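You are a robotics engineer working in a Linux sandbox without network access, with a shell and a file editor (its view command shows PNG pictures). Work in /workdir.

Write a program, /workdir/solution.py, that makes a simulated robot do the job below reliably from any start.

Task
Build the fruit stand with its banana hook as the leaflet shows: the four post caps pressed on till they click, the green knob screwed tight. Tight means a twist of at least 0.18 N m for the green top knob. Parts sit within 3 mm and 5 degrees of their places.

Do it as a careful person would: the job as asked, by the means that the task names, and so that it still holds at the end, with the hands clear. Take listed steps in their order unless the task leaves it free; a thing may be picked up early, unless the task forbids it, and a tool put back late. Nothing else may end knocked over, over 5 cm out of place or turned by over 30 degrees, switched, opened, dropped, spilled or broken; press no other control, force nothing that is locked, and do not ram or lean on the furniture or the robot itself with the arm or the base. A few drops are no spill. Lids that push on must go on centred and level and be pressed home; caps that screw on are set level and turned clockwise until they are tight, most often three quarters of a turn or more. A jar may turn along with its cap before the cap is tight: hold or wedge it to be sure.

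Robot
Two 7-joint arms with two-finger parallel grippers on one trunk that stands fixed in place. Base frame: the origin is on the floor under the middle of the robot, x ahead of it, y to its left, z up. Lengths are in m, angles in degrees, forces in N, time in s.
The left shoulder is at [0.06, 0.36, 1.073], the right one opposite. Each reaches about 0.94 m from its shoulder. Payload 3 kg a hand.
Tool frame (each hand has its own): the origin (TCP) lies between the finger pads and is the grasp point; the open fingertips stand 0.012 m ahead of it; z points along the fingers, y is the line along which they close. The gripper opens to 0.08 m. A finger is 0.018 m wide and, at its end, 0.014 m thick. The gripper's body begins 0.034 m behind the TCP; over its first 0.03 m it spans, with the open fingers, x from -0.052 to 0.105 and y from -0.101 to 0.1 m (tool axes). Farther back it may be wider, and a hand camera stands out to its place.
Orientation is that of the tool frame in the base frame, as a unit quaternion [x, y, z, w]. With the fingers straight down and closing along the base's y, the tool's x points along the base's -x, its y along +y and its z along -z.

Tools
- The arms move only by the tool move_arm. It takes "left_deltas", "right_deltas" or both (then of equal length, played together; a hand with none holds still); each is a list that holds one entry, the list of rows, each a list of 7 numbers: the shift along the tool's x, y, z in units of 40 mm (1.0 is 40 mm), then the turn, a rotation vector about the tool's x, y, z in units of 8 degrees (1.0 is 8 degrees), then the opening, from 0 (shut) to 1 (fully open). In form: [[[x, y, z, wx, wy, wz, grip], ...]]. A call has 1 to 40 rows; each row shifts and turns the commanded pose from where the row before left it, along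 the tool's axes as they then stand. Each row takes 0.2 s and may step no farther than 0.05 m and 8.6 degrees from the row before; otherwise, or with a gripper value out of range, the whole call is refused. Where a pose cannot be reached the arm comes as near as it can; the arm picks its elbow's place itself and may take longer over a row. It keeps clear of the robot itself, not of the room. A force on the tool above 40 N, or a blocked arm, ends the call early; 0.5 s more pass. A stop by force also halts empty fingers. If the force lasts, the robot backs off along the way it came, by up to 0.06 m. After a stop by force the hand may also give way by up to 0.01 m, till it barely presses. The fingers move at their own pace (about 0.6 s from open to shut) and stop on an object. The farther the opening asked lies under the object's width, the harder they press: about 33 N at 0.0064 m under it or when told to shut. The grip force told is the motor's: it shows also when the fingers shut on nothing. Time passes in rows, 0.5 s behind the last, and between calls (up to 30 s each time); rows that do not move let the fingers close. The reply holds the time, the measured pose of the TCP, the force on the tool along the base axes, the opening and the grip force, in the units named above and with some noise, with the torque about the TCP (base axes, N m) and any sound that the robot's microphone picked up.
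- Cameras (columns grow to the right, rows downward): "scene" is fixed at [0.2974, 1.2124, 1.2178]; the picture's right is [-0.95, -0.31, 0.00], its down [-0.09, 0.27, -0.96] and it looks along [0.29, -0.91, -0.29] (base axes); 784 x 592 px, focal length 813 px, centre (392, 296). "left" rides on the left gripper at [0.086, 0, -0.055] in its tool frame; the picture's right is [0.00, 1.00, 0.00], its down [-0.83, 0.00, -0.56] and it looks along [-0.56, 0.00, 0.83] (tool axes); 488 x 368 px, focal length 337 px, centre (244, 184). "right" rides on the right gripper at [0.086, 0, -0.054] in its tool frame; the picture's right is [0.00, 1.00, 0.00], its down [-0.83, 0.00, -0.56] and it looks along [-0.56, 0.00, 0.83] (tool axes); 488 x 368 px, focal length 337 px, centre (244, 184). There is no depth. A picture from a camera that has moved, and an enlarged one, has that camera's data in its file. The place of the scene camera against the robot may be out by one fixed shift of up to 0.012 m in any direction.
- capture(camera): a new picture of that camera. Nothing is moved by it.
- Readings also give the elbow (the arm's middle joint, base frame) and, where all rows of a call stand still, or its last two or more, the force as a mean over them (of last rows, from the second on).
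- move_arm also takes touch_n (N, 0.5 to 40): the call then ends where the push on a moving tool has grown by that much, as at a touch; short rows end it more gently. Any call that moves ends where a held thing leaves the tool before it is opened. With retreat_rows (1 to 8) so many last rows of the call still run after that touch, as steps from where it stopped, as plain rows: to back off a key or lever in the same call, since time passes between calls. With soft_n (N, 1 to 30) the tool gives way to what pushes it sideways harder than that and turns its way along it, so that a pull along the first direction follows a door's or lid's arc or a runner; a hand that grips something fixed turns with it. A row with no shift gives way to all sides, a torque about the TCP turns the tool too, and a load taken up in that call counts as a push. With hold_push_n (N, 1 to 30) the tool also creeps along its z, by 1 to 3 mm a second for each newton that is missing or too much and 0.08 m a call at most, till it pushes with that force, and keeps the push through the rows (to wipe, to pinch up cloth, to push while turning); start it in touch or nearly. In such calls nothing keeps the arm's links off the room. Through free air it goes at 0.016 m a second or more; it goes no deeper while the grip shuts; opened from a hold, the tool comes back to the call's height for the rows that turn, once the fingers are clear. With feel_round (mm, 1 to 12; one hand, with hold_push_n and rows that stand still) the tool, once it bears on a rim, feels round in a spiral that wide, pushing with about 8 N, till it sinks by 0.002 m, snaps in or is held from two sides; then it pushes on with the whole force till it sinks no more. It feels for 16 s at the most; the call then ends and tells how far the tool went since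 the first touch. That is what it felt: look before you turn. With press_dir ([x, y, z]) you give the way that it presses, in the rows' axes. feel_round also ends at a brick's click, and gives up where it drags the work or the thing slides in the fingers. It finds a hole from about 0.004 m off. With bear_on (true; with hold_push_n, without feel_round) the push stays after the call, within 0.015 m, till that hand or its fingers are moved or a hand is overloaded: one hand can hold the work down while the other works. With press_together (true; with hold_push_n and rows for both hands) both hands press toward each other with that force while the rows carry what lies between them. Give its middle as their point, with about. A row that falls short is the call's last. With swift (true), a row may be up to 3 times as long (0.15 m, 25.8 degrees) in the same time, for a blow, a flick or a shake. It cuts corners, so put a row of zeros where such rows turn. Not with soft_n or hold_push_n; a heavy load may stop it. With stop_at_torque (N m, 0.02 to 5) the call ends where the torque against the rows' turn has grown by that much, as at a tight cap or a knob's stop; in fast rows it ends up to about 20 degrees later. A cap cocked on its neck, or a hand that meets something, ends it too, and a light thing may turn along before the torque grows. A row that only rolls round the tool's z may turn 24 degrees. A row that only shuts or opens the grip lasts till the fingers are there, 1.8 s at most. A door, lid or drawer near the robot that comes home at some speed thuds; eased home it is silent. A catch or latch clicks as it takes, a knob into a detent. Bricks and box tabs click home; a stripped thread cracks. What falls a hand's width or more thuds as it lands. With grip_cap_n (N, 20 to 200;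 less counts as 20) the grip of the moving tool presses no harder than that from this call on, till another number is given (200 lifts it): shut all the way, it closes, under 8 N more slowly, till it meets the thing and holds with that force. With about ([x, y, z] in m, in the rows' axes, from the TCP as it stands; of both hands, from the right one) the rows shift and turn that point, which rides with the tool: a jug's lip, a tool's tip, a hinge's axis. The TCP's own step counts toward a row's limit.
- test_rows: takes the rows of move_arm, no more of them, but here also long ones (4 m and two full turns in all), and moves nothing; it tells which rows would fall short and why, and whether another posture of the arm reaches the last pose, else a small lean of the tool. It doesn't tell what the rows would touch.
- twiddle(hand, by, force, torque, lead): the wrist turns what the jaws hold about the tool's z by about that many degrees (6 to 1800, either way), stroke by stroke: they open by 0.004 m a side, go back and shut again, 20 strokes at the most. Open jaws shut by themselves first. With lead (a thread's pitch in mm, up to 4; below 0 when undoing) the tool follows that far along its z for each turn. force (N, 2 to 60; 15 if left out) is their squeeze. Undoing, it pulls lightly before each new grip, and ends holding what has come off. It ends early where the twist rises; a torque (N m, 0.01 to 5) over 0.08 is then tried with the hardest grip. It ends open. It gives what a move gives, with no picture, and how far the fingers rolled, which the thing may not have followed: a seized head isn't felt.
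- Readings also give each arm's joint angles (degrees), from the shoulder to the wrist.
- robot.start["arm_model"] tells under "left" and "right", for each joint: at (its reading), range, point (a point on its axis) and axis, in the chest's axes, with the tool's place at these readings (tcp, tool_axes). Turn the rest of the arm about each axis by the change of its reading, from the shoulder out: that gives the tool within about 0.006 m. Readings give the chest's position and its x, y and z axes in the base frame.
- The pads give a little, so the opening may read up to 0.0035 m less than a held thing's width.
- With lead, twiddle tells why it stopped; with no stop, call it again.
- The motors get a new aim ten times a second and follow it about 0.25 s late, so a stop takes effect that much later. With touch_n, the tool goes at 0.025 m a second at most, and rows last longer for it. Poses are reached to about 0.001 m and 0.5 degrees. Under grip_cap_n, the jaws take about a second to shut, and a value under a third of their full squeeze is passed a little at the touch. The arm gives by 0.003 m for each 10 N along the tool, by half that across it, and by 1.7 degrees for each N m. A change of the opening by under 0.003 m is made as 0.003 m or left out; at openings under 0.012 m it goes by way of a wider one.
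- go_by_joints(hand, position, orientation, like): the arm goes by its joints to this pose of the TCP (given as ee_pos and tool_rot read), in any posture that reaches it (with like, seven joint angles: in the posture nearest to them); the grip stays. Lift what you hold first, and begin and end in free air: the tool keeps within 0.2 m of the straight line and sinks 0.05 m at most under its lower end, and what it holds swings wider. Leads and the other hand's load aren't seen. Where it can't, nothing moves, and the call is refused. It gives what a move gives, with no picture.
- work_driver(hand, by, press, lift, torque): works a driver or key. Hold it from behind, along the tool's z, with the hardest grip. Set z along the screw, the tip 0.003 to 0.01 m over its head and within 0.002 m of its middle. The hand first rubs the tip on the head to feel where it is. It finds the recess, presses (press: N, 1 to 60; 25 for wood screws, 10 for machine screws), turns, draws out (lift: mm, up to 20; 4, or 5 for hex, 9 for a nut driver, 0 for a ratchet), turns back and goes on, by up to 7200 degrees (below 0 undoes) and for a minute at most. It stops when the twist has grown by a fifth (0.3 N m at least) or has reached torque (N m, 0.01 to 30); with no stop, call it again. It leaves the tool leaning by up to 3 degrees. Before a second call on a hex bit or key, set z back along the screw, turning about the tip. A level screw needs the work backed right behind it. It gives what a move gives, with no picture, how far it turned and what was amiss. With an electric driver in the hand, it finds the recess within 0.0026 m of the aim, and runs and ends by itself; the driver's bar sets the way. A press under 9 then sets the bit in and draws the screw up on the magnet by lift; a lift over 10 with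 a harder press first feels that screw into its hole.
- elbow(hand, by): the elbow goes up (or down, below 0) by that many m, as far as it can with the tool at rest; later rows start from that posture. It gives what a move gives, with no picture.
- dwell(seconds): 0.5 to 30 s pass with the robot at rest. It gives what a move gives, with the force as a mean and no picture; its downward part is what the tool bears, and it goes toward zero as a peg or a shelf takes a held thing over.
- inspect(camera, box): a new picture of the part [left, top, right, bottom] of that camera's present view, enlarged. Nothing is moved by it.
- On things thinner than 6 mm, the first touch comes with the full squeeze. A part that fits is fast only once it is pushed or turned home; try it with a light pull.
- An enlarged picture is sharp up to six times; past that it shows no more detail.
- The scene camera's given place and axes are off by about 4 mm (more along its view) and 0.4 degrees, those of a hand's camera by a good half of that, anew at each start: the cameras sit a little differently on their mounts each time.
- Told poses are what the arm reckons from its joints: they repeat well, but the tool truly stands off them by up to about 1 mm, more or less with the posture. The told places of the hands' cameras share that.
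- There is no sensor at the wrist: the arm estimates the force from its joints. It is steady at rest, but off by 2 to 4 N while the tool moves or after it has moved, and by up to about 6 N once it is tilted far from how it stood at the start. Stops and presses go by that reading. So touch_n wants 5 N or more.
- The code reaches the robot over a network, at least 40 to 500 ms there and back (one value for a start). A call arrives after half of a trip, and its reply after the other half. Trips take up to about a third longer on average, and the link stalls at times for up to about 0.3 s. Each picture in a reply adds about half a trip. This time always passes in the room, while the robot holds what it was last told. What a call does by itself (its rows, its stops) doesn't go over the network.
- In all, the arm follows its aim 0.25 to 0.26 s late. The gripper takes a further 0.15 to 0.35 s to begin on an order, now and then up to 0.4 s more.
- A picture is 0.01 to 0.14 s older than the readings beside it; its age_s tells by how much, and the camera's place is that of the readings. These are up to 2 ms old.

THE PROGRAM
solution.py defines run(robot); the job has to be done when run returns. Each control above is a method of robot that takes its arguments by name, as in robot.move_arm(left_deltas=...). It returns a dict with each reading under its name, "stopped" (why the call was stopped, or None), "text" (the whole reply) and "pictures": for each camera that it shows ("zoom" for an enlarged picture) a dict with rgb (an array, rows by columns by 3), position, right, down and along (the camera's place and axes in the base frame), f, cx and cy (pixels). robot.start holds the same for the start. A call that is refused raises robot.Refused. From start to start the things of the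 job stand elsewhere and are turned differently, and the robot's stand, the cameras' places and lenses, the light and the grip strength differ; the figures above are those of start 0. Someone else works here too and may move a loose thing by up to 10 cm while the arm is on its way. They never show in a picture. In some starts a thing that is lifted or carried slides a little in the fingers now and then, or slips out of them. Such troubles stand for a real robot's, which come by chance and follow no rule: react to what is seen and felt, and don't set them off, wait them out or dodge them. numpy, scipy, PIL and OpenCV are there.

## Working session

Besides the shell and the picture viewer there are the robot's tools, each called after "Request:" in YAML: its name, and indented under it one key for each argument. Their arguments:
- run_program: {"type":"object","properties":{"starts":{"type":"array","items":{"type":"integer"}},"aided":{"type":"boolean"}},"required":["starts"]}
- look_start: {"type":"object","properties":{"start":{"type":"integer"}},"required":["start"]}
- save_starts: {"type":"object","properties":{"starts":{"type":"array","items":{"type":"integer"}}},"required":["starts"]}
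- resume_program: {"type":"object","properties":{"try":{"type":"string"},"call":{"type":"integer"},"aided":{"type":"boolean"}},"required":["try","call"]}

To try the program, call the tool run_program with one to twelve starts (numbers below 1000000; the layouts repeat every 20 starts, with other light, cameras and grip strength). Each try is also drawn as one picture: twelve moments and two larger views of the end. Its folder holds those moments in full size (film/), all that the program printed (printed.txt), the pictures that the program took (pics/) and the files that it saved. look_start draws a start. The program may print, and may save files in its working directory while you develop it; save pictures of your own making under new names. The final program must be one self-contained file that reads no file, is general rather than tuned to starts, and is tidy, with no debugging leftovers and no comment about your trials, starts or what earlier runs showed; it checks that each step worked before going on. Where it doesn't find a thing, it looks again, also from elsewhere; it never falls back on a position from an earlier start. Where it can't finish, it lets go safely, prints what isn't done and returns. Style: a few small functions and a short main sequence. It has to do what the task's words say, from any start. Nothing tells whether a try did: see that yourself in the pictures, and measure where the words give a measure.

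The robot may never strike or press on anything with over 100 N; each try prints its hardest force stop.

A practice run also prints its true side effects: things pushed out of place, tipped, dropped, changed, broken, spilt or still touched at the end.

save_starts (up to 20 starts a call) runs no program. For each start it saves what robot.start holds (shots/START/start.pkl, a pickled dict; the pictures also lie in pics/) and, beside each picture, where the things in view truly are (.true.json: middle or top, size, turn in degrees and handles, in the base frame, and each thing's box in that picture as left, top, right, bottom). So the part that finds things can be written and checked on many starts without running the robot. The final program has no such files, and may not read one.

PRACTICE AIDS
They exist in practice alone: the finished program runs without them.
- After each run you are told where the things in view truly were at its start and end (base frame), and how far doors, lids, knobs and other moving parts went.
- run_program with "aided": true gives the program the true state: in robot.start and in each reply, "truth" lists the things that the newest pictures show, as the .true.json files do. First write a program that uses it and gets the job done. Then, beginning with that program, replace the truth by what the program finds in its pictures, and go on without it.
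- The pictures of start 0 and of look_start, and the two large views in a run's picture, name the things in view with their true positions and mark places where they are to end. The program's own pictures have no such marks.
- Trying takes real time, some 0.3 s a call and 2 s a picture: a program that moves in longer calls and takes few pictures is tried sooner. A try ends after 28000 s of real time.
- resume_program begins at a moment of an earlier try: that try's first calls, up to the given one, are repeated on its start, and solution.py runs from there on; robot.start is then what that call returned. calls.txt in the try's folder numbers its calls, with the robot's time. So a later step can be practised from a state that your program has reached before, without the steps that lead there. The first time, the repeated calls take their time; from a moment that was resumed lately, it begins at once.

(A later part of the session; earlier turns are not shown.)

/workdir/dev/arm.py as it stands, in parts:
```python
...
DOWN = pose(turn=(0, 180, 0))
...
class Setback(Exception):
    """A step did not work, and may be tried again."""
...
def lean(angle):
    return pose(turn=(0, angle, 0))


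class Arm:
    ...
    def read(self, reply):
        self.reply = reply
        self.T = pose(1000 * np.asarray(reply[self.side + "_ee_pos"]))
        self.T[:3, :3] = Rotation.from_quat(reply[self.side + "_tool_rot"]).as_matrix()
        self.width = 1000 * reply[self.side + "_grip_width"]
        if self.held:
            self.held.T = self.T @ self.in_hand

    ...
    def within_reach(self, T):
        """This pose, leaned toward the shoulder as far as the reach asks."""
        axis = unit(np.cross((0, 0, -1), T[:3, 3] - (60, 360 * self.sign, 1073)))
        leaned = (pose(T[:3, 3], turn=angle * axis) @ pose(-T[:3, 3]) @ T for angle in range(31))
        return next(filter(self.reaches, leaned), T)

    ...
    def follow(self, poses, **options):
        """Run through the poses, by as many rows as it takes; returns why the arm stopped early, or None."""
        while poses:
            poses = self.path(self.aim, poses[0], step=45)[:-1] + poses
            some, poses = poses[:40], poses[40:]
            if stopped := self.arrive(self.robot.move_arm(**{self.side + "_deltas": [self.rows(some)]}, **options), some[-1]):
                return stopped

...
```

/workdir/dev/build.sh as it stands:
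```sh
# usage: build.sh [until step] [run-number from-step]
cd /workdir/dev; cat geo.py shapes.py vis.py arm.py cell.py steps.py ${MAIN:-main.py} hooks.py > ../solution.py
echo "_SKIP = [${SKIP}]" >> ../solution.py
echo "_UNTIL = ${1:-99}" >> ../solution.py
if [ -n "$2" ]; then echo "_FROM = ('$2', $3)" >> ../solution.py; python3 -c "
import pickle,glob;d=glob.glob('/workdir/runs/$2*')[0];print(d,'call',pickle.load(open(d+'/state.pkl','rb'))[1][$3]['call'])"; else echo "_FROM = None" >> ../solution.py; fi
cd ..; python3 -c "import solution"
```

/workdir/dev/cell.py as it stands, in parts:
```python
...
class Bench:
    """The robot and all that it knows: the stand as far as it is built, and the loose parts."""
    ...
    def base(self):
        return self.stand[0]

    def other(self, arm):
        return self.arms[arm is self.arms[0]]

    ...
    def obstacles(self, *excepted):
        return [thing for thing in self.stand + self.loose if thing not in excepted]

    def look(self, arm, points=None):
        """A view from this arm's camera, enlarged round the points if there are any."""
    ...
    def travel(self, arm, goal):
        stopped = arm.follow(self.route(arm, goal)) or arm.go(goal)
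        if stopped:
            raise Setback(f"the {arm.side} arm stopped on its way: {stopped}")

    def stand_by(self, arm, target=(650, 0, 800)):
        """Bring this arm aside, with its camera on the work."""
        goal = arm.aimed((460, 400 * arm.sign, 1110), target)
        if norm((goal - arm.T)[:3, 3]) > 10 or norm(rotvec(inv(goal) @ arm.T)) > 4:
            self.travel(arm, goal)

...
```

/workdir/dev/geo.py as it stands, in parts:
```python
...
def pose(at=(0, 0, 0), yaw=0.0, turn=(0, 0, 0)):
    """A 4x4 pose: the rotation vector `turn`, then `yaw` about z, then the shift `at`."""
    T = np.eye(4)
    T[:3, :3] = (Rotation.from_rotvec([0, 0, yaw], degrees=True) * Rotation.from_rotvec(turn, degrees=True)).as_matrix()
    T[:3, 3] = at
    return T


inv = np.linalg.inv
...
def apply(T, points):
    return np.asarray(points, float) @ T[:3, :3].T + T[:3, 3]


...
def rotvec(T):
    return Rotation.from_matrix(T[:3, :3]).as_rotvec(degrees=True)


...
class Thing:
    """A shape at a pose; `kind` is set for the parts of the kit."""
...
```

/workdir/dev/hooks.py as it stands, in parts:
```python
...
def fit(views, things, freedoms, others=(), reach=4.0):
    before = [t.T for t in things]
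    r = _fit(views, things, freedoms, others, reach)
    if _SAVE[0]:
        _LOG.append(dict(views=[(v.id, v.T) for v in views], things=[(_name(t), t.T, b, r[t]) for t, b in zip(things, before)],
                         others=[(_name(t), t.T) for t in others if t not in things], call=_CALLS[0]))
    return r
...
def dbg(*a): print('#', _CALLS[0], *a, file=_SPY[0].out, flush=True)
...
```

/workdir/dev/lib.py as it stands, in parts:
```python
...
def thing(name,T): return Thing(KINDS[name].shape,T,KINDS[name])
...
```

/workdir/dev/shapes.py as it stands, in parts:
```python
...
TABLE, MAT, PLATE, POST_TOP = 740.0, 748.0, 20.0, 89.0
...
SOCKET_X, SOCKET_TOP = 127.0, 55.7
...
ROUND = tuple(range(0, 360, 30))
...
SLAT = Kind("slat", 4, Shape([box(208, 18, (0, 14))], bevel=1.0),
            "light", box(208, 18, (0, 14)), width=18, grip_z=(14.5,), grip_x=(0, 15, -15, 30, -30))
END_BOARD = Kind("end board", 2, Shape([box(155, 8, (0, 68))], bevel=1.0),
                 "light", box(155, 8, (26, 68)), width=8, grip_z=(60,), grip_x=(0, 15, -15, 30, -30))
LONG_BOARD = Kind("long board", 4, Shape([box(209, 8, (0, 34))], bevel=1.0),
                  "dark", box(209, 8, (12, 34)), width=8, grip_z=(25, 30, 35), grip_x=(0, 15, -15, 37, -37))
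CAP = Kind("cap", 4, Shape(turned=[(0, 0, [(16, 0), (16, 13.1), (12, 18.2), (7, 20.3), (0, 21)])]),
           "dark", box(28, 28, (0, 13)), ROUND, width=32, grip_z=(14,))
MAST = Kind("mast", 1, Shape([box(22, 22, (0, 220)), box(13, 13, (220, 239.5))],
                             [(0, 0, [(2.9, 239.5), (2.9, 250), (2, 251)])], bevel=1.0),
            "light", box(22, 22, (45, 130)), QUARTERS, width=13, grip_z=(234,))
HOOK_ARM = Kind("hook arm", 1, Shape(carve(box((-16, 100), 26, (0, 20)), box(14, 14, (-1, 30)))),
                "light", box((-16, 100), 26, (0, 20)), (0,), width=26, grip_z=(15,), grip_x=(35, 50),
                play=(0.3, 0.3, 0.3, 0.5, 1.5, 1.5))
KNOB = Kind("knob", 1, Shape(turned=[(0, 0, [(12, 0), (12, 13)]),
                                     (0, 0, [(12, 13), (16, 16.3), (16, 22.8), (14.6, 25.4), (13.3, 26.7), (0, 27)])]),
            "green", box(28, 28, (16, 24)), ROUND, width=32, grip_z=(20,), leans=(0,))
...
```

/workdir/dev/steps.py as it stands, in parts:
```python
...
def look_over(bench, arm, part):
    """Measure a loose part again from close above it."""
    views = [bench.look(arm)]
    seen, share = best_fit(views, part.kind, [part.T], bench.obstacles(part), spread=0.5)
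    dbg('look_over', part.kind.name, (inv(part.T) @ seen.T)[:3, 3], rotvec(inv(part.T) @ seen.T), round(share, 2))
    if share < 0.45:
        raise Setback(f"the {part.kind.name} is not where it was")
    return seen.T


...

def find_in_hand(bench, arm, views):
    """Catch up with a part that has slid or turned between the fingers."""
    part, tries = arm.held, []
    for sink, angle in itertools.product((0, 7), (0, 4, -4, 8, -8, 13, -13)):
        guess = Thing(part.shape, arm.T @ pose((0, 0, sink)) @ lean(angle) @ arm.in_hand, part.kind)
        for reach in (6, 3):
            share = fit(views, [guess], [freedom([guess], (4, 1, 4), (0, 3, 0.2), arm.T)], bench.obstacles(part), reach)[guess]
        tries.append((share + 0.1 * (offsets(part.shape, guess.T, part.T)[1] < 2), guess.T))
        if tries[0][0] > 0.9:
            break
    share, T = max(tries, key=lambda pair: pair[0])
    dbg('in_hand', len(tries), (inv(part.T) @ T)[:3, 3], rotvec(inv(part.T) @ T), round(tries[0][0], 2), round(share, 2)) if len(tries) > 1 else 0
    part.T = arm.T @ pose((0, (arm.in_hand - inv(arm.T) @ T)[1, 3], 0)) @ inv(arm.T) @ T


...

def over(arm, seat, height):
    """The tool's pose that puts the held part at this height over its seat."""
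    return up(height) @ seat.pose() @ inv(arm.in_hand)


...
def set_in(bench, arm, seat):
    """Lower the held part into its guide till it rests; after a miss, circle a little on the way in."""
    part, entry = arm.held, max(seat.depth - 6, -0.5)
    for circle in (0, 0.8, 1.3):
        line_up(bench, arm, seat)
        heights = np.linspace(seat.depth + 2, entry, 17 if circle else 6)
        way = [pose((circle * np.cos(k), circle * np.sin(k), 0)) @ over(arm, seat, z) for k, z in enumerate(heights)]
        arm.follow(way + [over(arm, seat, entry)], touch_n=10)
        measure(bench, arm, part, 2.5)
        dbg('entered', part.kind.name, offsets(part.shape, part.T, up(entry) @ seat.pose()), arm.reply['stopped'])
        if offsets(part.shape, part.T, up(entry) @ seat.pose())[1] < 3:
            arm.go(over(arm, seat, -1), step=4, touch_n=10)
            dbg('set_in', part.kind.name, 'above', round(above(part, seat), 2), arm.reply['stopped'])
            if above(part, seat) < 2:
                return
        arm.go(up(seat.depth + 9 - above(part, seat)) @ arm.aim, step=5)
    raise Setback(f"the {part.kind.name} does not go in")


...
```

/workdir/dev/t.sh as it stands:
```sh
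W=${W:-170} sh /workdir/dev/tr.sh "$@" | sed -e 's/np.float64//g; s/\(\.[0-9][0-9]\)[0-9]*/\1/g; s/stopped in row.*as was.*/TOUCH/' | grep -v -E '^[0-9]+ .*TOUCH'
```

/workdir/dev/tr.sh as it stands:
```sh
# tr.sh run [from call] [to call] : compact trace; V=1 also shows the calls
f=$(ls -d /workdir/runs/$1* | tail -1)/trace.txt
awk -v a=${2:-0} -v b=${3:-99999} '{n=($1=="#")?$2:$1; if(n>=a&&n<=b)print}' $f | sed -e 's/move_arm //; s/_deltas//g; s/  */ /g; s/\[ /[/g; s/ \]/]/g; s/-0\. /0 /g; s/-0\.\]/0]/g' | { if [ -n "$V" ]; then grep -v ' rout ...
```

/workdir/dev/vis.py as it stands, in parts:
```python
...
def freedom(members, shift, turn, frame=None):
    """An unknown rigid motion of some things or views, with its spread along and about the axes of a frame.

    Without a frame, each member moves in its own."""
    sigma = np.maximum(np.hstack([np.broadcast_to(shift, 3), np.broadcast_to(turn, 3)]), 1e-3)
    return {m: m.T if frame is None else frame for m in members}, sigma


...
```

View /workdir/runs/018_start108/film.png

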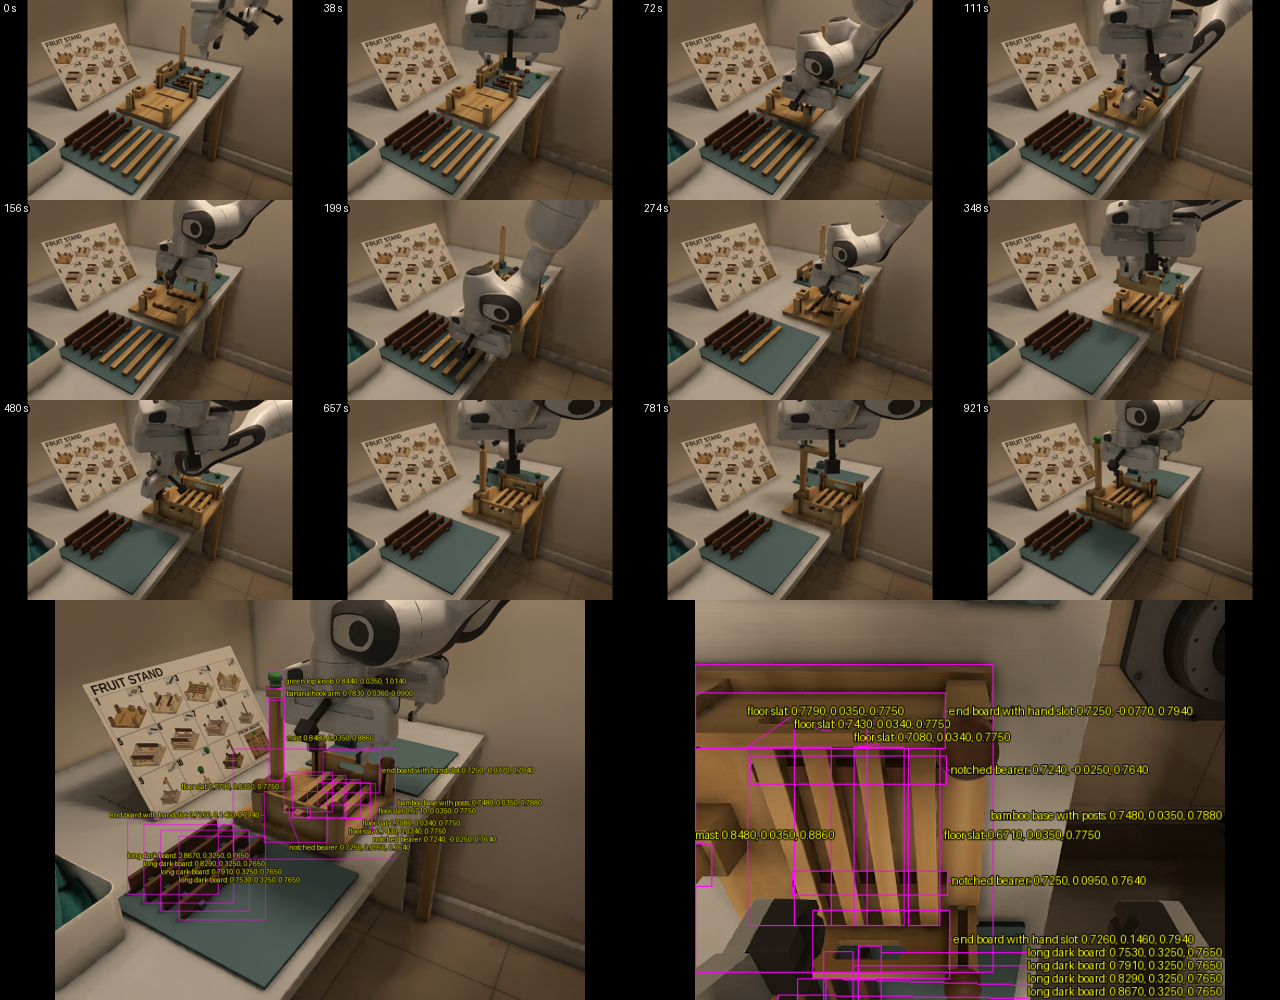

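```bash
cd /workdir; python3 - <<'E'
import re,glob,numpy as np,collections
np.set_printoptions(precision=2,suppress=True,linewidth=200)
S=collections.defaultdict(list);P=collections.defaultdict(list);L=collections.defaultdict(list)
num=lambda s:[float(x) for x in re.findall(r'-?\d+\.?\d*(?:e-?\d+)?',s)]
for f in glob.glob('runs/018*/trace.txt'):
    lines=open(f).read().split('\n')
    for i,l in enumerate(lines):
        m=re.match(r'# \d+ measure (.*?) part (.*)',l)
        if m:
            v=num(m[2]); placed=any('placed' in x for x in lines[i+1:i+3])
            S[(m[1],placed)].append(v[10])
        m=re.match(r'# \d+ placed (.*?) \[(.*)',l)
        if m: P[m[1]].append(num(m[2]))
        m=re.match(r'# \d+ look_over (.*?) \[(.*)',l)
        if m: L[m[1]].append(num(m[2])[-1])
for k in sorted(S): print(k,len(S[k]),np.percentile(S[k],[0,5,25,50,90]))
for k in P: print('placed',k,len(P[k]),'mean',np.mean(P[k],0),'sd',np.std(P[k],0),'max',np.abs(P[k]).max(0))
for k in L: print('look',k,len(L[k]),np.sort(L[k])[:6],np.median(L[k]))
E
```

```text
('bearer', False) 48 [0.87 0.88 0.92 0.95 0.98]
('bearer', True) 16 [0.9  0.91 0.93 0.94 0.97]
('cap', False) 52 [0.77 0.82 0.89 0.92 0.95]
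('cap', True) 24 [0.87 0.89 0.92 0.93 0.95]
('end board', False) 71 [0.29 0.46 0.59 0.69 0.87]
('end board', True) 14 [0.64 0.69 0.88 0.97 0.98]
('hook arm', False) 18 [0.91 0.92 0.92 0.96 0.97]
('hook arm', True) 6 [0.85 0.86 0.9  0.92 0.94]
('knob', False) 12 [0.89 0.9  0.91 0.92 0.93]
('knob', True) 6 [0.84 0.84 0.86 0.86 0.89]
('long board', False) 89 [0.64 0.67 0.78 0.86 0.94]
('long board', True) 11 [0.36 0.43 0.53 0.64 0.95]
('mast', False) 19 [0.69 0.7  0.85 0.91 0.95]
('mast', True) 6 [0.75 0.76 0.78 0.82 0.84]
('slat', False) 102 [0.42 0.61 0.7  0.78 0.9 ]
('slat', True) 32 [0.3  0.65 0.72 0.79 0.93]
placed bearer 16 mean [ 0.17  0.25 -0.04 -0.01 -0.07 -0.11] sd [0.32 0.27 0.09 0.16 0.06 0.16] max [0.62 0.53 0.2  0.23 0.15 0.35]
placed slat 32 mean [-0.79  0.03  0.2   0.   -0.19 -0.14] sd [0.58 0.21 0.24 0.11 0.19 0.15] max [1.89 0.6  0.85 0.25 1.05 0.45]
placed end board 14 mean [ 0.48  0.16 -0.1   0.05 -0.11  0.11] sd [0.56 0.31 0.07 0.15 0.16 0.1 ] max [1.76 0.76 0.22 0.34 0.4  0.3 ]
placed long board 11 mean [ 1.36  0.04 -1.31  0.02  0.13  0.08] sd [2.38 0.4  1.83 0.12 0.69 0.27] max [5.36 0.82 5.47 0.26 1.5  0.63]
placed cap 24 mean [-0.04  0.01  0.01 -0.    0.16 -0.01] sd [0.32 0.28 0.35 0.15 0.3  0.24] max [0.61 0.57 0.99 0.32 0.76 0.5 ]
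placed mast 6 mean [-0.66  0.47  0.65  0.   -0.07 -0.02] sd [0.48 0.44 0.55 0.15 0.11 0.49] max [1.15 0.94 1.82 0.29 0.25 0.75]
placed hook arm 6 mean [-0.29 -0.3   0.88 -0.05  3.33  0.15] sd [0.1  0.15 0.12 0.18 0.12 0.08] max [0.49 0.53 1.04 0.4  3.51 0.25]
placed knob 6 mean [-0.16  0.19  0.48  0.73  0.08 26.28] sd [0.24 0.19 0.1  0.45 0.24 3.12] max [ 0.42  0.52  0.62  1.53  0.42 31.53]
look bearer 32 [0.95 0.95 0.95 0.96 0.98 0.98] 1.0
look slat 66 [0.46 0.92 0.96 0.96 0.96 0.96] 0.97
look end board 30 [0.95 0.96 0.96 0.96 0.96 0.96] 0.96
look long board 24 [0.96 0.96 0.96 0.96 0.96 0.96] 0.97
look cap 52 [0.05 0.91 0.93 0.93 0.93 0.93] 0.95
look mast 12 [0.71 0.74 0.78 0.8  0.82 0.84] 0.86
look hook arm 12 [0.94 0.95 0.96 0.97 0.97 0.98] 0.98
look knob 12 [0.88 0.91 0.91 0.91 0.91 0.91] 0.92
```

```bash
cd /workdir; sh dev/t.sh 018_start104 | head -150 | cut -c1-190
```

```text
# 0 === STEP 1 wall 0
# 24 survey [692.56 15.97 740.] missing []
# 24 === STEP 2 wall 37
# 30 see_stand [693.72 15.75 740.] 0.26 [1.16 -0.23 0] 0.93
# 43 see_stand [680.22 14.99 740.] -0.06 [0.22 -0.01 0] 0.87
# 43 === STEP 3 bearer wall 56
# 43 plan bearer right [701.58 -221.36 747.98] hold [0. 0. 20.] [0. 0 0.] cant [0. 0. 0.] heads 4.0 -0.0 cost 21.0
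# 48 look_over bearer [0.87 0.68 0] [0 0. -0.04] 1.0
# 50 look_over bearer [-0.3 -0.35 0] [0. 0 0.01] 0.98
# 58 in_hand 14 [-1.25 -0.46 0.83] [0 -0.57 0.09] 0.72 0.72
# 58 measure bearer part [0.25 -0.03 0.95] [0. -0.56 0.18] base [-0.83 1.04 0] [-0.03] share 0.96 0.9 cam [-0.16 0.33 -0.67]
# 61 in_hand 14 [-0.38 -0.1 -0.69] [0 0.31 -0.05] 0.81 0.82
# 61 measure bearer part [-0.04 -0.01 -0.49] [0 0.12 -0.1] base [-0.06 -0.38 0] [-0.07] share 0.98 0.88 cam [-0.23 0.08 -0.17]
# 61 lined [-0.88 0.23 9.95] [-0.23 0.14 0.25] aim 0.44
# 64 in_hand 14 [-0.14 -0.03 -0.29] [0. -0.04 0.01] 0.88 0.88
# 64 measure bearer part [-0.13 -0.01 -0.16] [0. 0.03 0.04] base [-0.04 -0.11 0.] [-0.02] share 0.97 0.85 cam [-0.12 0.01 -0.09]
# 64 entered bearer ((0.56), (0.28)) None
# 65 set_in bearer above -0.21 None
# 70 measure bearer part [-0.26 -0.64 0.22] [0 0.03 -0.1] base [-0.1 -0.65 0] [0.02] share 0.97 0.95 cam [-0.29 -0.29 -0.31]
# 70 placed bearer [-0.01 0.17 0.01] [0.11 -0.14 -0.28]
# 70 === STEP 4 bearer wall 84
# 70 plan bearer right [698.76 -176.56 748.05] hold [0. 0. 20.] [0. 0 0.] cant [0. 0. 0.] heads 4.0 -0.0 cost 21.0
# 75 look_over bearer [0.24 0.54 0] [0 0. -0.01] 1.0
# 77 look_over bearer [0.32 0.27 0] [0. 0 0] 1.0
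# 85 in_hand 14 [0.99 -0.12 -0.74] [0. -1.38 0.07] 0.68 0.73
# 85 measure bearer part [0.9 -0.02 0.21] [0. -0.51 0.09] base [0.2 1.61 0] [0.12] share 0.94 0.82 cam [-0.06 0.04 -0.37]
# 88 in_hand 14 [-0.05 -0.02 -0.95] [0 -0.58 0.06] 0.83 0.83
# 88 measure bearer part [-0.04 -0.01 0.46] [0. 0.09 0.06] base [0.14 -0.41 0] [0.04] share 1.0 0.71 cam [-0.05 -0.03 -0.94]
# 88 lined [-0.28 0.28 10.36] [0. 0.15 -0.31] aim 0.5
# 91 in_hand 14 [-0.13 -0.11 -3.09] [0. 0.57 -0.06] 0.7 0.73
# 91 measure bearer part [0.15 -0.01 -0.42] [0. -0.02 0.02] base [0.04 -0.26 0] [-0.01] share 0.97 0.7 cam [-0.19 0.06 -0.52]
# 91 entered bearer ((0.61), (0.35)) None
# 92 set_in bearer above 0.14 None
# 97 measure bearer part [-0.08 -0.48 -0.07] [0 -0.05 -0.05] base [-0.13 -0.35 0] [-0.04] share 0.93 0.95 cam [-0.33 -0.6 -0.42]
# 97 placed bearer [0.17 -0.21 0.06] [0. -0.03 -0.17]
# 97 === STEP 5 wall 108
# 103 see_stand [679.97 15.02 740.] -0.01 [0.52 -0.45 0] 0.91
# 116 see_stand [620.22 0.47 740.] 0.08 [-0.78 0.47 0] 0.88
# 116 === STEP 6 slat wall 128
# 116 plan slat left [578.39 308.11 747.7] hold [-15. 0. 14.5] [0. 0 180.] cant [0. 0. 0.] heads -89.0 -90.0 cost 10.2
# 121 look_over slat [-0.86 -0.55 0] [0 0 -0.09] 0.97
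# 123 look_over slat [0.14 0.21 0.] [0. 0 -0.07] 0.96
# 131 in_hand 14 [2.13 0. -1.98] [0 0 0.01] 0.6 0.7
# 131 measure slat part [1.09 -0.01 0.54] [0 0.04 0.08] base [-1.52 0.44 0.] [0.] share 0.8 0.94 cam [0.75 -0.38 0.5]
# 134 in_hand 14 [0.88 0.36 -2.56] [0. 0.1 -0.03] 0.89 0.89
# 134 measure slat part [0.14 -0.01 0.06] [0. -0.07 -0.01] base [0.12 -0.12 0.] [0.02] share 0.9 0.94 cam [0.79 -0.15 0.56]
# 134 lined [0.39 0.41 10.35] [0. -0.19 0.16] aim 0.34
# 137 in_hand 14 [1.16 0.06 -1.03] [-0.01 -1.13 -0.12] 0.61 0.7
# 137 measure slat part [-0.23 0.01 0.03] [0 -0.02 -0.02] base [-0.31 -0.03 0.] [0.05] share 0.62 0.95 cam [0.83 -0.09 0.39]
# 137 entered slat ((0.71), (0.89)) None
# 138 set_in slat above 0.18 None
# 143 measure slat part [-0.21 -0.6 -0.1] [0 0.01 -0.32] base [0.76 0.04 0] [-0.11] share 0.86 0.94 cam [0.65 0.33 0.05]
# 143 placed slat [-0.6 0.21 0.07] [0 -0.19 -0.06]
# 143 === STEP 7 slat wall 153
# 143 plan slat left [622.48 308.87 747.71] hold [0. 0. 14.5] [0. 0 180.] cant [0. 0. 0.] heads -89.0 -90.0 cost 22.1
# 148 look_over slat [-0.91 0.11 0] [0 0 0.01] 0.97
# 150 look_over slat [0. 0.02 0.] [0 0 0.03] 0.97
# 158 in_hand 14 [2.98 0.3 -1.34] [0. -0.31 0.02] 0.61 0.8
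# 158 measure slat part [1.69 -0.02 1.03] [0. -0.32 0.06] base [-0.59 0.1 0] [0.07] share 0.52 0.94 cam [0.88 -0.2 0.22]
# 161 in_hand 14 [1.61 0.53 -2.56] [0 -0.02 -0.01] 0.88 0.88
# 161 measure slat part [0.29 -0.01 0.15] [0. -0.08 0.02] base [0.31 -0.07 0] [-0.04] share 0.9 0.94 cam [0.88 -0.03 0.18]
# 161 lined [0.37 0.73 10.68] [0.41 -0.16 -0.19] aim 0.62
# 164 in_hand 14 [0.69 0.62 -2.58] [0 0.14 -0.08] 0.79 0.79
# 164 measure slat part [-0.4 -0.01 -0.17] [0 0.1 -0.06] base [-0.01 0.03 0] [-0.01] share 0.8 0.91 cam [0.83 0.09 0.34]
# 164 entered slat ((0.54), (0.42)) None
# 165 set_in slat above 0.21 None
# 170 measure slat part [-0.05 0.04 -0.3] [0 0.19 0.06] base [0.26 -0.22 0] [0.01] share 0.78 0.96 cam [0.77 0.44 0.34]
# 170 placed slat [-0.25 0.2 -0.09] [0.25 -0.04 -0.07]
# 170 === STEP 8 slat wall 180
# 170 plan slat left [666.54 309.48 747.53] hold [0. 0. 14.5] [0. 0 180.] cant [0. 0. 0.] heads -89.0 -90.0 cost 22.5
# 175 look_over slat [-0.97 0.12 0.] [0 0 -0.05] 0.97
# 177 look_over slat [0 0.15 0.] [0 0 -0.01] 0.97
# 185 in_hand 14 [1.33 0.11 0.52] [0. -0.64 -0.06] 0.9 0.99
# 185 measure slat part [0.83 -0.01 1.02] [0. -0.38 -0.02] base [-0.13 0.22 0] [-0.03] share 0.71 0.93 cam [0.75 -0.03 0.2]
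# 188 measure slat part [0.3 -0.01 -0.22] [0. 0.06 0.07] base [-0.18 0.09 0] [0.05] share 0.71 0.9 cam [0.79 0.05 0.39]
# 188 lined [0.59 0.22 10.7] [-0.16 0.17 -0.21] aim 0.33
# 191 measure slat part [-0.18 -0.01 -0.03] [0 -0.02 -0.03] base [0.2 0.04 0] [-0.01] share 0.71 0.94 cam [0.83 0.07 0.51]
# 191 entered slat ((0.62), (0.72)) None
# 192 set_in slat above 0.08 None
# 197 measure slat part [-0.32 -0.35 0.13] [0 -0.04 -0.05] base [0.36 -0.13 0] [-0.04] share 0.93 0.94 cam [0.75 0.35 0.23]
# 197 placed slat [0.23 0.05 0.2] [0. -0.21 -0.11]
# 197 === STEP 9 slat wall 206
# 197 plan slat left [710.56 310.15 747.5] hold [0. 0. 14.5] [0. 0 180.] cant [0. 0. 0.] heads -89.0 -90.0 cost 37.1
# 202 look_over slat [-0.94 0.16 0.] [0 0 -0.1] 0.97
# 204 look_over slat [0 0.04 0.] [0 0 0.02] 0.96
# 212 measure slat part [1.76 -0.02 0.84] [0. -0.3 0.09] base [-0.37 -0.07 0] [-0.08] share 0.89 0.84 cam [0.79 -0.2 0.4]
# 215 measure slat part [0.42 -0.01 -0.22] [0 -0.01 0.01] base [0.15 0.19 0] [0.04] share 0.89 0.93 cam [0.74 0.04 0.61]
# 215 lined [0. 0.84 10.61] [0. 0.02 -0.14] aim 0.43
# 218 in_hand 14 [-1.12 0.15 0.47] [0.01 -0.17 -0.06] 0.89 0.99
# 218 measure slat part [-0.33 -0.01 0.58] [0.01 0.2 -0.05] base [-0.28 0.01 0] [0.01] share 0.88 0.82 cam [0.82 0.09 0.26]
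# 218 entered slat ((0.84), (0.78)) None
# 219 set_in slat above 0.2 None
# 224 measure slat part [-0.45 -1.19 0.32] [0 -0.53 0.15] base [1.48 -0.27 0] [-0.02] share 0.93 0.92 cam [0.47 0.29 0.13]
# 224 placed slat [-0.8 0.06 0.51] [0.01 -0.48 -0.02]
# 224 === STEP 10 end board wall 231
# 224 plan end board right [823.62 -238.18 746.87] hold [0. 0. 60.] [0. 0 0.] cant [0. 0. 0.] heads 94.0 -0.0 cost 11.4
# 229 look_over end board [0.56 -0.5 0.] [0. 0. 0.21] 0.96
# 231 look_over end board [0.28 0.32 0.] [0 0. -0.03] 0.96
# 239 in_hand 14 [-2. -0.17 2.54] [0.01 0.22 -0.24] 0.76 0.97
# 239 measure end board part [-0.82 -0.03 2.13] [0.01 0.12 -0.15] base [-0.99 0.14 0] [0.01] share 0.96 0.94 cam [-0.01 0.25 -0.99]
# 242 measure end board part [-0.15 -0.02 -0.3] [0 0.03 0.02] base [-0.17 0. 0] [-0.03] share 0.91 0.91 cam [0.01 -0.02 -0.96]
# 242 lined [-0.14 0.18 72.93] [0.01 0.03 -0.1] aim 0.06
# 245 measure end board part [0.2 -0.02 0.14] [0. -0.18 0.04] base [-0.02 -0.11 0] [-0.02] share 0.83 0.91 cam [-0.03 -0.03 -0.87]
# 245 entered end board ((0.52), (0.27)) None
# 246 set_in end board above 0.87 None
# 251 measure end board part [0.24 -1.06 -0.89] [0. -0.19 0.13] base [0.1 -0.68 0] [0.05] share 0.99 0.92 cam [0.23 -0.77 -1.11]
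# 251 placed end board [0.27 -0.01 -0.02] [0.01 -0.23 0.04]
# 251 === STEP 11 end board wall 261
# 251 plan end board right [863.61 -235.76 746.78] hold [-15. 0. 60.] [0. 0 0.] cant [4. 0. 0.] heads 94.0 -0.0 cost 27.5
# 256 look_over end board [0.86 0.16 0.] [0. 0 -0.08] 0.99
# 258 look_over end board [-0.76 -0.33 0.] [0. 0. -0.05] 0.99
# 266 in_hand 14 [-1.5 -0.28 2.21] [0 -0.24 -0.27] 0.59 0.59
# 266 measure end board part [0.23 0.01 3.09] [0. -0.37 -0.16] base [0.39 1.71 0] [0.05] share 0.59 0.98 cam [0.14 0.28 -0.81]
# 269 in_hand 14 [-2.93 -0.03 -2.07] [0. 1.53 -0.07] 0.69 0.75
# 269 measure end board part [-0.05 0.02 -0.22] [0.01 0.04 0.07] base [0. 0.15 0] [0.02] share 0.67 0.98 cam [0.14 0.02 -0.62]
# 269 lined [-0.43 -0.91 71.77] [-0.11 -0.32 0.29] aim 0.45
# 272 in_hand 14 [-1.57 -0.15 -0.39] [0.01 0.18 -0.3] 0.85 0.85
# 272 measure end board part [0.01 0.03 0.27] [0.01 0.04 -0.13] base [-0.08 0.04 0] [-0.03] share 0.65 0.94 cam [-0.02 0.08 -0.6]
# 272 entered end board ((1.32), (0.84)) None
# 273 set_in end board above 0.51 None
# 278 measure end board part [-0.13 -0.36 -0.53] [0 0.11 0.11] base [-0.01 -0.53 0] [0.02] share 0.96 0.95 cam [-0.23 -0.32 -0.61]
# 278 placed end board [-0.25 0.15 -0.02] [-0.1 -0.06 0.28]
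# 278 === STEP 12 long board wall 293
# 278 plan long board left [750.73 311. 747.35] hold [-37. 0. 30.] [0. 0 180.] cant [0. 0. 0.] heads -89.0 -90.0 cost 27.4
# 283 look_over long board [-0.6 0.5 0.] [0 0. -0.04] 0.96
# 285 look_over long board [-1.16 -0.15 0.] [0 0. -0.03] 0.96
# 293 in_hand 14 [2.54 0.08 -0.67] [0. -0.3 0.05] 0.88 0.93
# 293 measure long board part [0.88 0 1.71] [0. -0.34 0.07] base [-1.23 -0.26 0] [0.11] share 0.78 0.98 cam [1.23 0.09 -0.75]
# 296 in_hand 14 [1.84 0.03 -2.66] [0.01 0.01 0.05] 0.72 0.78
# 296 measure long board part [0.1 -0.02 -0.2] [0.01 0. 0.05] base [-0.12 0.11 0] [0.03] share 0.83 0.92 cam [1.25 0.13 -0.48]
# 296 lined [0.14 -0.68 72.59] [0.01 0.15 0.08] aim 0.31
# 299 in_hand 14 [2.06 -0.08 -2.9] [0 -0.04 -0.03] 0.78 0.78
# 299 measure long board part [0.11 -0.05 -0.48] [0 0. -0.07] base [0. -0.19 0] [0.01] share 0.86 0.96 cam [1.41 0.13 -0.02]
# 299 entered long board ((0.43), (0.77)) None
# 300 set_in long board above -0.2 None
# 305 measure long board part [-0.07 -0.15 0] [0 -0.08 -0.07] base [0.54 -0.13 0] [-0.07] share 0.95 0.96 cam [0.92 0.35 -0.44]
# 305 placed long board [-0.01 -0.04 -0.2] [0.01 0.07 -0.01]
# 305 === STEP 13 long board wall 324
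# 305 plan long board left [789.01 311.53 747.06] hold [0. 0. 35.] [0. 0 180.] cant [0. 0. 0.] heads -89.0 -90.0 cost 27.6
# 310 look_over long board [-1.37 0.69 0.] [0. 0 0.] 0.97
# 312 look_over long board [0. -0.19 0.] [0 0 0.] 0.97
# 320 measure long board part [2.18 -0.01 1.6] [0. -0.25 0.14] base [1.05 0.21 0] [-0.18] share 0.98 0.88 cam [0.35 -0.45 0.08]
# 323 measure long board part [-0.06 -0.02 -0.14] [0 -0.1 0.04] base [-0.25 -0.02 0] [0.02] share 0.89 0.92 cam [0.56 -0.22 0.1]
# 323 lined [0.05 -0.76 72.15] [0. -0.03 0.19] aim 0.47
# 326 measure long board part [0.61 -0.01 -0.4] [0 -0.06 -0.02] base [-0.02 -0.11 0] [-0.01] share 0.93 0.92 cam [0.6 -0.02 0.44]
# 326 entered long board ((0.98), (1.01)) None
# 327 set_in long board above -0.05 None
# 332 measure long board part [-0.85 -0.7 0.18] [0 0.13 -0.12] base [0.84 0.39 0] [-0.06] share 0.93 0.91 cam [0.2 0.28 0.07]
# 332 placed long board [-1.18 -0.26 0.13] [0 -0.12 0.11]
# 332 === STEP 14 long board wall 352
```

```bash
cd /workdir/dev; python3 - <<'E'
import re
s=open('shapes.py').read()
s=s.replace('''width=18, grip_z=(14.5,), grip_x=(0, 15, -15, 30, -30))''','''width=18, grip_z=(14.5,), grip_x=(0, 15, -15, 30, -30),
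            play=(0.7, 0.5, 0, 0, 0, 0.3))''')
s=s.replace('''width=8, grip_z=(60,), grip_x=(0, 15, -15, 30, -30))''','''width=8, grip_z=(60,), grip_x=(0, 15, -15, 30, -30),
                 play=(0.7, 0.3, 0, 0.5, 0, 0.2))''')
s=s.replace('''grip_z=(25, 30, 35), grip_x=(0, 15, -15, 37, -37))''','''grip_z=(25, 30, 35), grip_x=(0, 15, -15, 37, -37),
                  play=(0.7, 0.3, 0, 0.5, 0, 0.2))''')
s=s.replace('''width=32, grip_z=(14,))''','''width=32, grip_z=(14,), play=(0.2, 0.2, 0.2, 0, 0, 0))''')
open('shapes.py','w').write(s)
s=open('steps.py').read()
a=s.index('def find_in_hand'); b=s.index('def over(')
s=s[:a]+'''def fit_work(bench, arm, part, views, reach):
    """Fit the part, the stand and the cameras to the views; returns how well the part fits."""
    stand = [thing for thing in bench.stand if thing is not part]
    upper = [thing for thing in {*stand, part} if thing.kind in (MAST, HOOK_ARM, KNOB) and thing is not arm.held]
    socket = bench.base.T @ pose((SOCKET_X, 0, (PLATE + SOCKET_TOP) / 2))
    for reach in (10,) * bool(upper and not arm.held) + (reach, 2):
        if arm.held:
            own = freedom([part], (2, 0.1, 2), (0.5 * (part.kind is MAST), 1.0 * (part.kind.turns != ROUND), 0.2), arm.T)
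        else:
            own = freedom([part], (min(reach, 3), min(reach, 3), 1), (0, 1, 1))
        freedoms = [own, freedom(stand, (reach / 2, reach / 2, 0), (0, 0, reach / 4), bench.base.T),
                    freedom(views[:1], 0.7, 0.1), freedom(views[1:], 1.0, 0.15), freedom(upper, 0.3, (1.5, 1.5, 0.15), socket),
                    *(freedom([thing], thing.kind.play[:3], thing.kind.play[3:]) for thing in stand if any(thing.kind.play))]
        shares = fit(views, [part, *stand], freedoms, [thing for thing in bench.loose if thing is not part], reach)
    dbg('   base share', round(shares[bench.base], 2)) if shares[bench.base] < 0.7 else 0
    if shares[bench.base] < 0.25:
        raise Setback("the stand is not where it was")
    return shares[part]


def find_in_hand(bench, arm, views, share):
    """Catch up with a part that has slid or turned between the fingers; returns whether it has."""
    part, tries = arm.held, []
    for sink, angle in itertools.product((0, 7), (0,) if part.kind.turns == ROUND else (0, 4, -4, 8, -8, 13, -13)):
        guess = Thing(part.shape, arm.T @ pose((0, 0, sink)) @ lean(angle) @ arm.in_hand, part.kind)
        for reach in (6, 3):
            free = freedom([guess], (4, 0.1, 4), (0, 3 * (part.kind.turns != ROUND), 0.2), arm.T)
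            match = fit(views, [guess], [free], bench.obstacles(part), reach)[guess]
        tries.append((match, guess.T))
    best, T = max(tries, key=lambda pair: pair[0])
    dbg('in_hand', (inv(part.T) @ T)[:3, 3], rotvec(inv(part.T) @ T), round(share, 2), round(best, 2))
    if best > max(share + 0.2, 0.6):
        part.T = T
    return part.T is T


def measure(bench, arm, part, reach, jolted=False):
    """Look at the part and the stand with both hands; returns how well the part fits."""
    around = apply(part.T, part.shape.corners)
    around = np.vstack([around + (25, 25, 10), around - (25, 25, 30)])
    views = [bench.look(arm), bench.look(bench.other(arm), around)]
    before = part.T, bench.base.T  # dbg(
    share = fit_work(bench, arm, part, views, reach)
    if arm.held and (jolted or share < 0.55) and find_in_hand(bench, arm, views, share):
        share = fit_work(bench, arm, part, views, 2.5)
    dbg('measure', part.kind.name, 'part', (inv(before[0]) @ part.T)[:3, 3], rotvec(inv(before[0]) @ part.T), 'base', (inv(before[1]) @ bench.base.T)[:3, 3], rotvec(inv(before[1]) @ bench.base.T)[2:], 'share', round(share, 2), 'cam', (inv(arm.T) @ views[0].T - arm.mount)[:3, 3])
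    if arm.held:
        arm.in_hand = inv(arm.T) @ part.T
        arm.mount = pose((0, 0.7 * (inv(arm.T) @ views[0].T - arm.mount)[1, 3], 0)) @ arm.mount
    return share


'''+s[b:]
s=s.replace('''        arm.follow(way + [over(arm, seat, entry)], touch_n=10)
        measure(bench, arm, part, 2.5)''','''        measure(bench, arm, part, 2.5, jolted=arm.follow(way + [over(arm, seat, entry)], touch_n=10))''')
s=s.replace('''    if share < 0.45:
        raise Setback(f"the {part.kind.name} is not where it was")''','''    if share < 0.6:
        raise Setback(f"the {part.kind.name} is not where it was")''')
open('steps.py','w').write(s)
E
SKIP="2,3,4,6,7,8,9" sh build.sh 12
```

```text
(no output)
```

Request:
run_program:
  starts: [108]

```text
start 108: the program ran to its end; ended at 197 s after 124 calls; force stops 0; side effects: none; picture: runs/019_start108/film.png
truly, at the start (base frame, m): bamboo base with posts middle [0.749, 0.034, 0.788], turned -90.0 degrees; long dark board middle [0.867, 0.325, 0.765], turned -90.0 degrees; floor slat middle [0.713, 0.325, 0.755], turned -90.0 degrees; long dark board middle [0.829, 0.325, 0.765], turned -90.0 degrees; floor slat middle [0.669, 0.325, 0.755], turned -90.0 degrees; long dark board middle [0.791, 0.325, 0.765], turned -90.0 degrees; floor slat middle [0.625, 0.325, 0.755], turned -90.0 degrees; long dark board middle [0.753, 0.325, 0.765], turned -90.0 degrees; floor slat middle [0.581, 0.325, 0.755], turned -90.0 degrees; end board with hand slot middle [0.87, -0.233, 0.782], turned -92.0 degrees; notched bearer middle [0.712, -0.158, 0.758], turned -92.0 degrees; end board with hand slot middle [0.83, -0.232, 0.782], turned -92.0 degrees; notched bearer middle [0.711, -0.203, 0.758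], turned -92.0 degrees; mast middle [0.845, -0.382, 0.873], turned -92.0 degrees; banana hook arm middle [0.707, -0.258, 0.76], turned -92.0 degrees; green top knob middle [0.616, -0.355, 0.761], turned -92.0 degrees
truly, at the end (base frame, m): bamboo base with posts middle [0.644, 0.0, 0.788], turned -90.0 degrees; long dark board middle [0.867, 0.325, 0.765], turned -90.0 degrees; floor slat middle [0.713, 0.325, 0.755], turned -90.0 degrees; long dark board middle [0.829, 0.325, 0.765], turned -90.0 degrees; floor slat middle [0.669, 0.325, 0.755], turned -90.0 degrees; long dark board middle [0.791, 0.325, 0.765], turned -90.0 degrees; floor slat middle [0.625, 0.325, 0.755], turned -90.0 degrees; long dark board middle [0.706, -0.001, 0.777], turned -90.0 degrees; floor slat middle [0.581, 0.325, 0.755], turned -90.0 degrees; end board with hand slot middle [0.621, -0.112, 0.794], turned 180.0 degrees; notched bearer middle [0.715, -0.157, 0.758], turned -92.0 degrees; end board with hand slot middle [0.621, 0.112, 0.794], turned 180.0 degrees; notched bearer middle [0.713, -0.202, 0.758], turned -92.0 degrees; banana hook arm middle [0.709, -0.257, 0.76], turned -92.0 degrees; green top knob middle [0.617, -0.353, 0.761], turned -92.0 degrees; dark post cap middle [0.696, -0.326, 0.758], turned -92.0 degrees
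```

```bash
cd /workdir; grep -v '^#' runs/019_start108/trace.txt | grep ' right ' | sed -e 's/move_arm right {.right_deltas.: //; s/ F \[[^]]*\]//; s/ w [0-9.]*//' | cut -c1-140
```

```text
1 20} [0.5022, -0.3097, 1.0893] E [0.013, -0.412, 1.3919] J [22.9, -24.9, -20.8, 143.7, 12.5, 50.5, -68.9] 
2 2} [0.5023, -0.3097, 1.0893] E [0.0128, -0.4111, 1.3921] J [22.8, -25.0, -20.7, 143.7, 12.5, 50.4, -68.8] 
14 19} [0.5754, -0.2991, 1.0892] E [0.1121, -0.356, 1.3949] J [11.0, -5.4, -4.1, 122.1, -0.4, 63.7, 6.9] 
15 2} [0.5758, -0.2997, 1.0646] E [0.1189, -0.3551, 1.3942] J [10.9, -4.2, -4.2, 124.4, -0.4, 60.2, 6.8] 
17 14} [0.7798, -0.4046, 1.0657] E [0.302, -0.3732, 1.2919] J [-2.7, 33.2, -1.2, 71.8, 0.4, 75.3, -93.8] 
18 2} [0.7798, -0.4049, 1.0652] E [0.3011, -0.373, 1.293] J [-2.7, 33.1, -1.2, 72.0, 0.3, 75.1, -94.0] 
20 12} [0.6096, -0.1098, 1.0658] E [0.1868, -0.306, 1.3691] J [20.5, 10.5, 4.4, 105.6, -1.6, 65.0, -19.5] 
21 2} [0.6091, -0.1098, 1.0632] E [0.1868, -0.306, 1.3691] J [20.5, 10.5, 4.5, 105.9, -1.5, 64.6, -19.9] 
23 9} [0.5014, -0.3087, 1.0892] E [0.011, -0.3959, 1.394] J [16.3, -24.3, -14.5, 143.8, 16.3, 50.9, -71.6] 
24 2} [0.5022, -0.3097, 1.0893] E [0.0121, -0.3951, 1.3941] J [16.2, -24.1, -14.5, 143.6, 16.1, 51.1, -71.4] 
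27 10} [0.6409, -0.0779, 1.0892] E [0.212, -0.2852, 1.3521] J [27.0, 16.5, -1.3, 93.8, 0.5, 69.7, -64.2] 
28 6} [0.6407, -0.078, 0.9246] E [0.2521, -0.2668, 1.3209] J [26.1, 26.1, -0.2, 104.8, 0.4, 49.1, -64.1] 
33 6} [0.6407, -0.0778, 0.8598] E [0.273, -0.2519, 1.296] J [27.6, 32.3, -1.9, 105.5, 1.7, 42.2, -65.0] 
34 10, 'touch_n': 10} [0.6412, -0.0771, 0.8149] E [0.2892, -0.2428, 1.274] J [27.5, 37.3, -1.6, 104.7, 1.4, 38.0, -64.5] 
40 5} [0.5357, -0.1128, 0.8549] E [0.2171, -0.2771, 1.347] J [28.0, 18.4, -0.5, 130.3, 0.3, 31.3, -62.8] 
41 3} [0.5361, -0.1126, 0.925] E [0.1809, -0.297, 1.3699] J [27.6, 10.0, -0.1, 129.4, 0.0, 40.5, -62.6] 
46 12} [0.8311, -0.2329, 0.9251] E [0.3601, -0.303, 1.188] J [12.0, 54.8, -4.7, 55.6, 3.9, 70.0, -80.5] 
47 2} [0.8311, -0.2326, 0.9086] E [0.3608, -0.3031, 1.1861] J [12.0, 55.2, -4.6, 57.4, 4.0, 67.4, -80.3] 
49 6, 'touch_n': 10} [0.8305, -0.2314, 0.8477] E [0.3688, -0.301, 1.161] J [11.8, 59.8, -4.0, 58.1, 3.8, 62.0, -80.2] 
51 1} [0.8305, -0.2314, 0.8477] E [0.3688, -0.301, 1.161] J [11.8, 59.8, -4.0, 58.2, 3.8, 62.0, -80.2] 
52 9, 'touch_n': 10} [0.8303, -0.2313, 0.8082] E [0.3738, -0.3009, 1.139] J [11.6, 63.8, -3.7, 56.9, 3.7, 59.3, -80.1] 
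53 1} [0.8302, -0.2313, 0.8082] E [0.3738, -0.3009, 1.139] J [11.6, 63.7, -3.7, 56.9, 3.7, 59.3, -80.1] 
54 7} [0.8305, -0.231, 0.8532] E [0.3689, -0.3022, 1.163] J [11.6, 59.4, -3.5, 58.1, 3.3, 62.5, -79.9] 
55 16} [0.622, 0.1122, 0.9394] E [0.246, -0.1619, 1.2541] J [51.6, 42.2, -15.8, 77.2, 11.7, 62.4, 34.0] 
56 2} [0.6213, 0.1127, 0.9135] E [0.25, -0.1581, 1.2461] J [51.3, 43.9, -15.2, 78.1, 12.0, 59.8, 33.6] 
59 7} [0.621, 0.1119, 0.8927] E [0.2528, -0.155, 1.2391] J [51.1, 45.3, -14.9, 78.9, 12.3, 57.5, 33.9] 
62 7, 'touch_n': 10} [0.6211, 0.1119, 0.883] E [0.2551, -0.1539, 1.235] J [50.7, 46.0, -14.4, 79.1, 12.8, 56.5, 33.5] 
65 18, 'touch_n': 10} [0.6215, 0.112, 0.8201] E [0.2659, -0.1442, 1.2049] J [50.0, 51.9, -13.3, 78.3, 13.2, 51.4, 33.4] 
66 1} [0.6214, 0.1119, 0.82] E [0.2659, -0.1442, 1.2049] J [50.0, 51.9, -13.2, 78.4, 13.2, 51.3, 33.4] 
67 6} [0.6217, 0.1116, 0.8534] E [0.2609, -0.1492, 1.2219] J [50.2, 48.6, -13.6, 79.0, 12.5, 54.0, 33.7] 
68 3} [0.6205, 0.1115, 0.9128] E [0.25, -0.161, 1.2491] J [50.6, 43.2, -14.2, 79.3, 11.2, 58.6, 34.4] 
73 16} [0.8711, -0.234, 0.9119] E [0.3771, -0.3199, 1.141] J [6.8, 63.4, 1.2, 43.6, 6.7, 66.9, -83.1] 
74 2} [0.8711, -0.2338, 0.9081] E [0.377, -0.3201, 1.1389] J [6.8, 63.7, 1.2, 43.7, 6.7, 66.6, -83.0] 
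76 5, 'touch_n': 10} [0.8698, -0.2327, 0.8479] E [0.381, -0.319, 1.1149] J [6.8, 68.0, 1.6, 44.7, 6.5, 61.3, -83.5] 
78 1} [0.8697, -0.2327, 0.8476] E [0.381, -0.319, 1.1149] J [6.8, 68.0, 1.6, 44.7, 6.5, 61.3, -83.5] 
79 9, 'touch_n': 10} [0.8704, -0.2322, 0.8081] E [0.384, -0.3191, 1.0849] J [6.8, 73.2, 1.8, 41.0, 6.3, 59.8, -83.7] 
80 1} [0.87, -0.2321, 0.8085] E [0.3838, -0.3191, 1.086] J [6.9, 73.2, 1.8, 41.0, 6.4, 60.0, -83.3] 
81 7} [0.8702, -0.2327, 0.8531] E [0.3808, -0.3199, 1.118] J [6.7, 67.5, 1.9, 44.8, 6.2, 61.6, -82.9] 
82 21} [0.6207, -0.1127, 0.9389] E [0.2061, -0.265, 1.349] J [41.3, 18.0, -17.4, 118.5, 2.9, 37.1, 22.6] 
83 2} [0.6212, -0.1136, 0.914] E [0.216, -0.2571, 1.341] J [40.6, 20.6, -16.7, 119.0, 3.9, 34.1, 21.9] 
86 7} [0.6208, -0.1128, 0.8917] E [0.225, -0.2512, 1.333] J [40.2, 22.9, -16.0, 119.4, 4.9, 31.1, 21.9] 
89 7, 'touch_n': 10} [0.6219, -0.1121, 0.8826] E [0.2291, -0.2479, 1.329] J [39.9, 24.2, -15.6, 119.1, 5.3, 30.2, 21.7] 
92 17, 'touch_n': 10} [0.6214, -0.1121, 0.8206] E [0.2549, -0.2279, 1.299] J [39.2, 31.8, -14.4, 118.3, 9.3, 23.7, 19.2] 
93 1} [0.6214, -0.1122, 0.8206] E [0.2549, -0.2279, 1.299] J [39.2, 31.8, -14.4, 118.4, 9.3, 23.6, 19.2] 
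94 6} [0.6209, -0.1124, 0.854] E [0.24, -0.237, 1.316] J [40.3, 27.5, -15.8, 119.2, 7.7, 27.0, 20.2] 
95 3} [0.6206, -0.1125, 0.9137] E [0.215, -0.2562, 1.3409] J [41.7, 20.6, -17.7, 119.3, 4.6, 33.6, 22.0] 
98 16} [0.5085, -0.3182, 1.0849] E [0.021, -0.4601, 1.3809] J [40.6, -28.8, -37.9, 144.0, -2.2, 47.8, -52.4] 
99 2} [0.5086, -0.318, 1.0857] E [0.021, -0.4601, 1.3809] J [40.6, -28.8, -37.8, 143.9, -2.2, 48.0, -52.3] 
```

```bash
cd /workdir/dev; cat > m0.py <<'E'


def survey(bench):
    bench.survey()


def run(robot):
    bench = Bench(robot)
    L, R = bench.arms
    bench.stand_by(L)
    def show(tag): print(tag, R.reply['right_elbow'], R.reply['right_joint angles'], R.T[:3, 3].round(1))
    for use in (0, 1):
        for p, yaw in (((870, -234, 1000), 90), ((621, -112, 950), 0), ((700, -200, 950), 180), ((621, 100, 950), 0), ((621, -112, 950), 0)):
            bench.travel(R, R.within_reach(pose(p, yaw) @ DOWN)); show('at')
            if use and yaw == 0:
                r = robot.elbow(hand='right', by=0.1); R.read(r); show('  elbow'); print([l for l in r['text'].split('\n') if not l.startswith(('left', 'right', 'chest'))])
        bench.stand_by(R); show('standby')
        r = robot.elbow(hand='right', by=0.1); R.read(r); show('  elbow'); print([l for l in r['text'].split('\n') if not l.startswith(('left', 'right', 'chest'))])
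        R.aim = R.T
E
MAIN=m0.py sh build.sh
```

```text
(no output)
```

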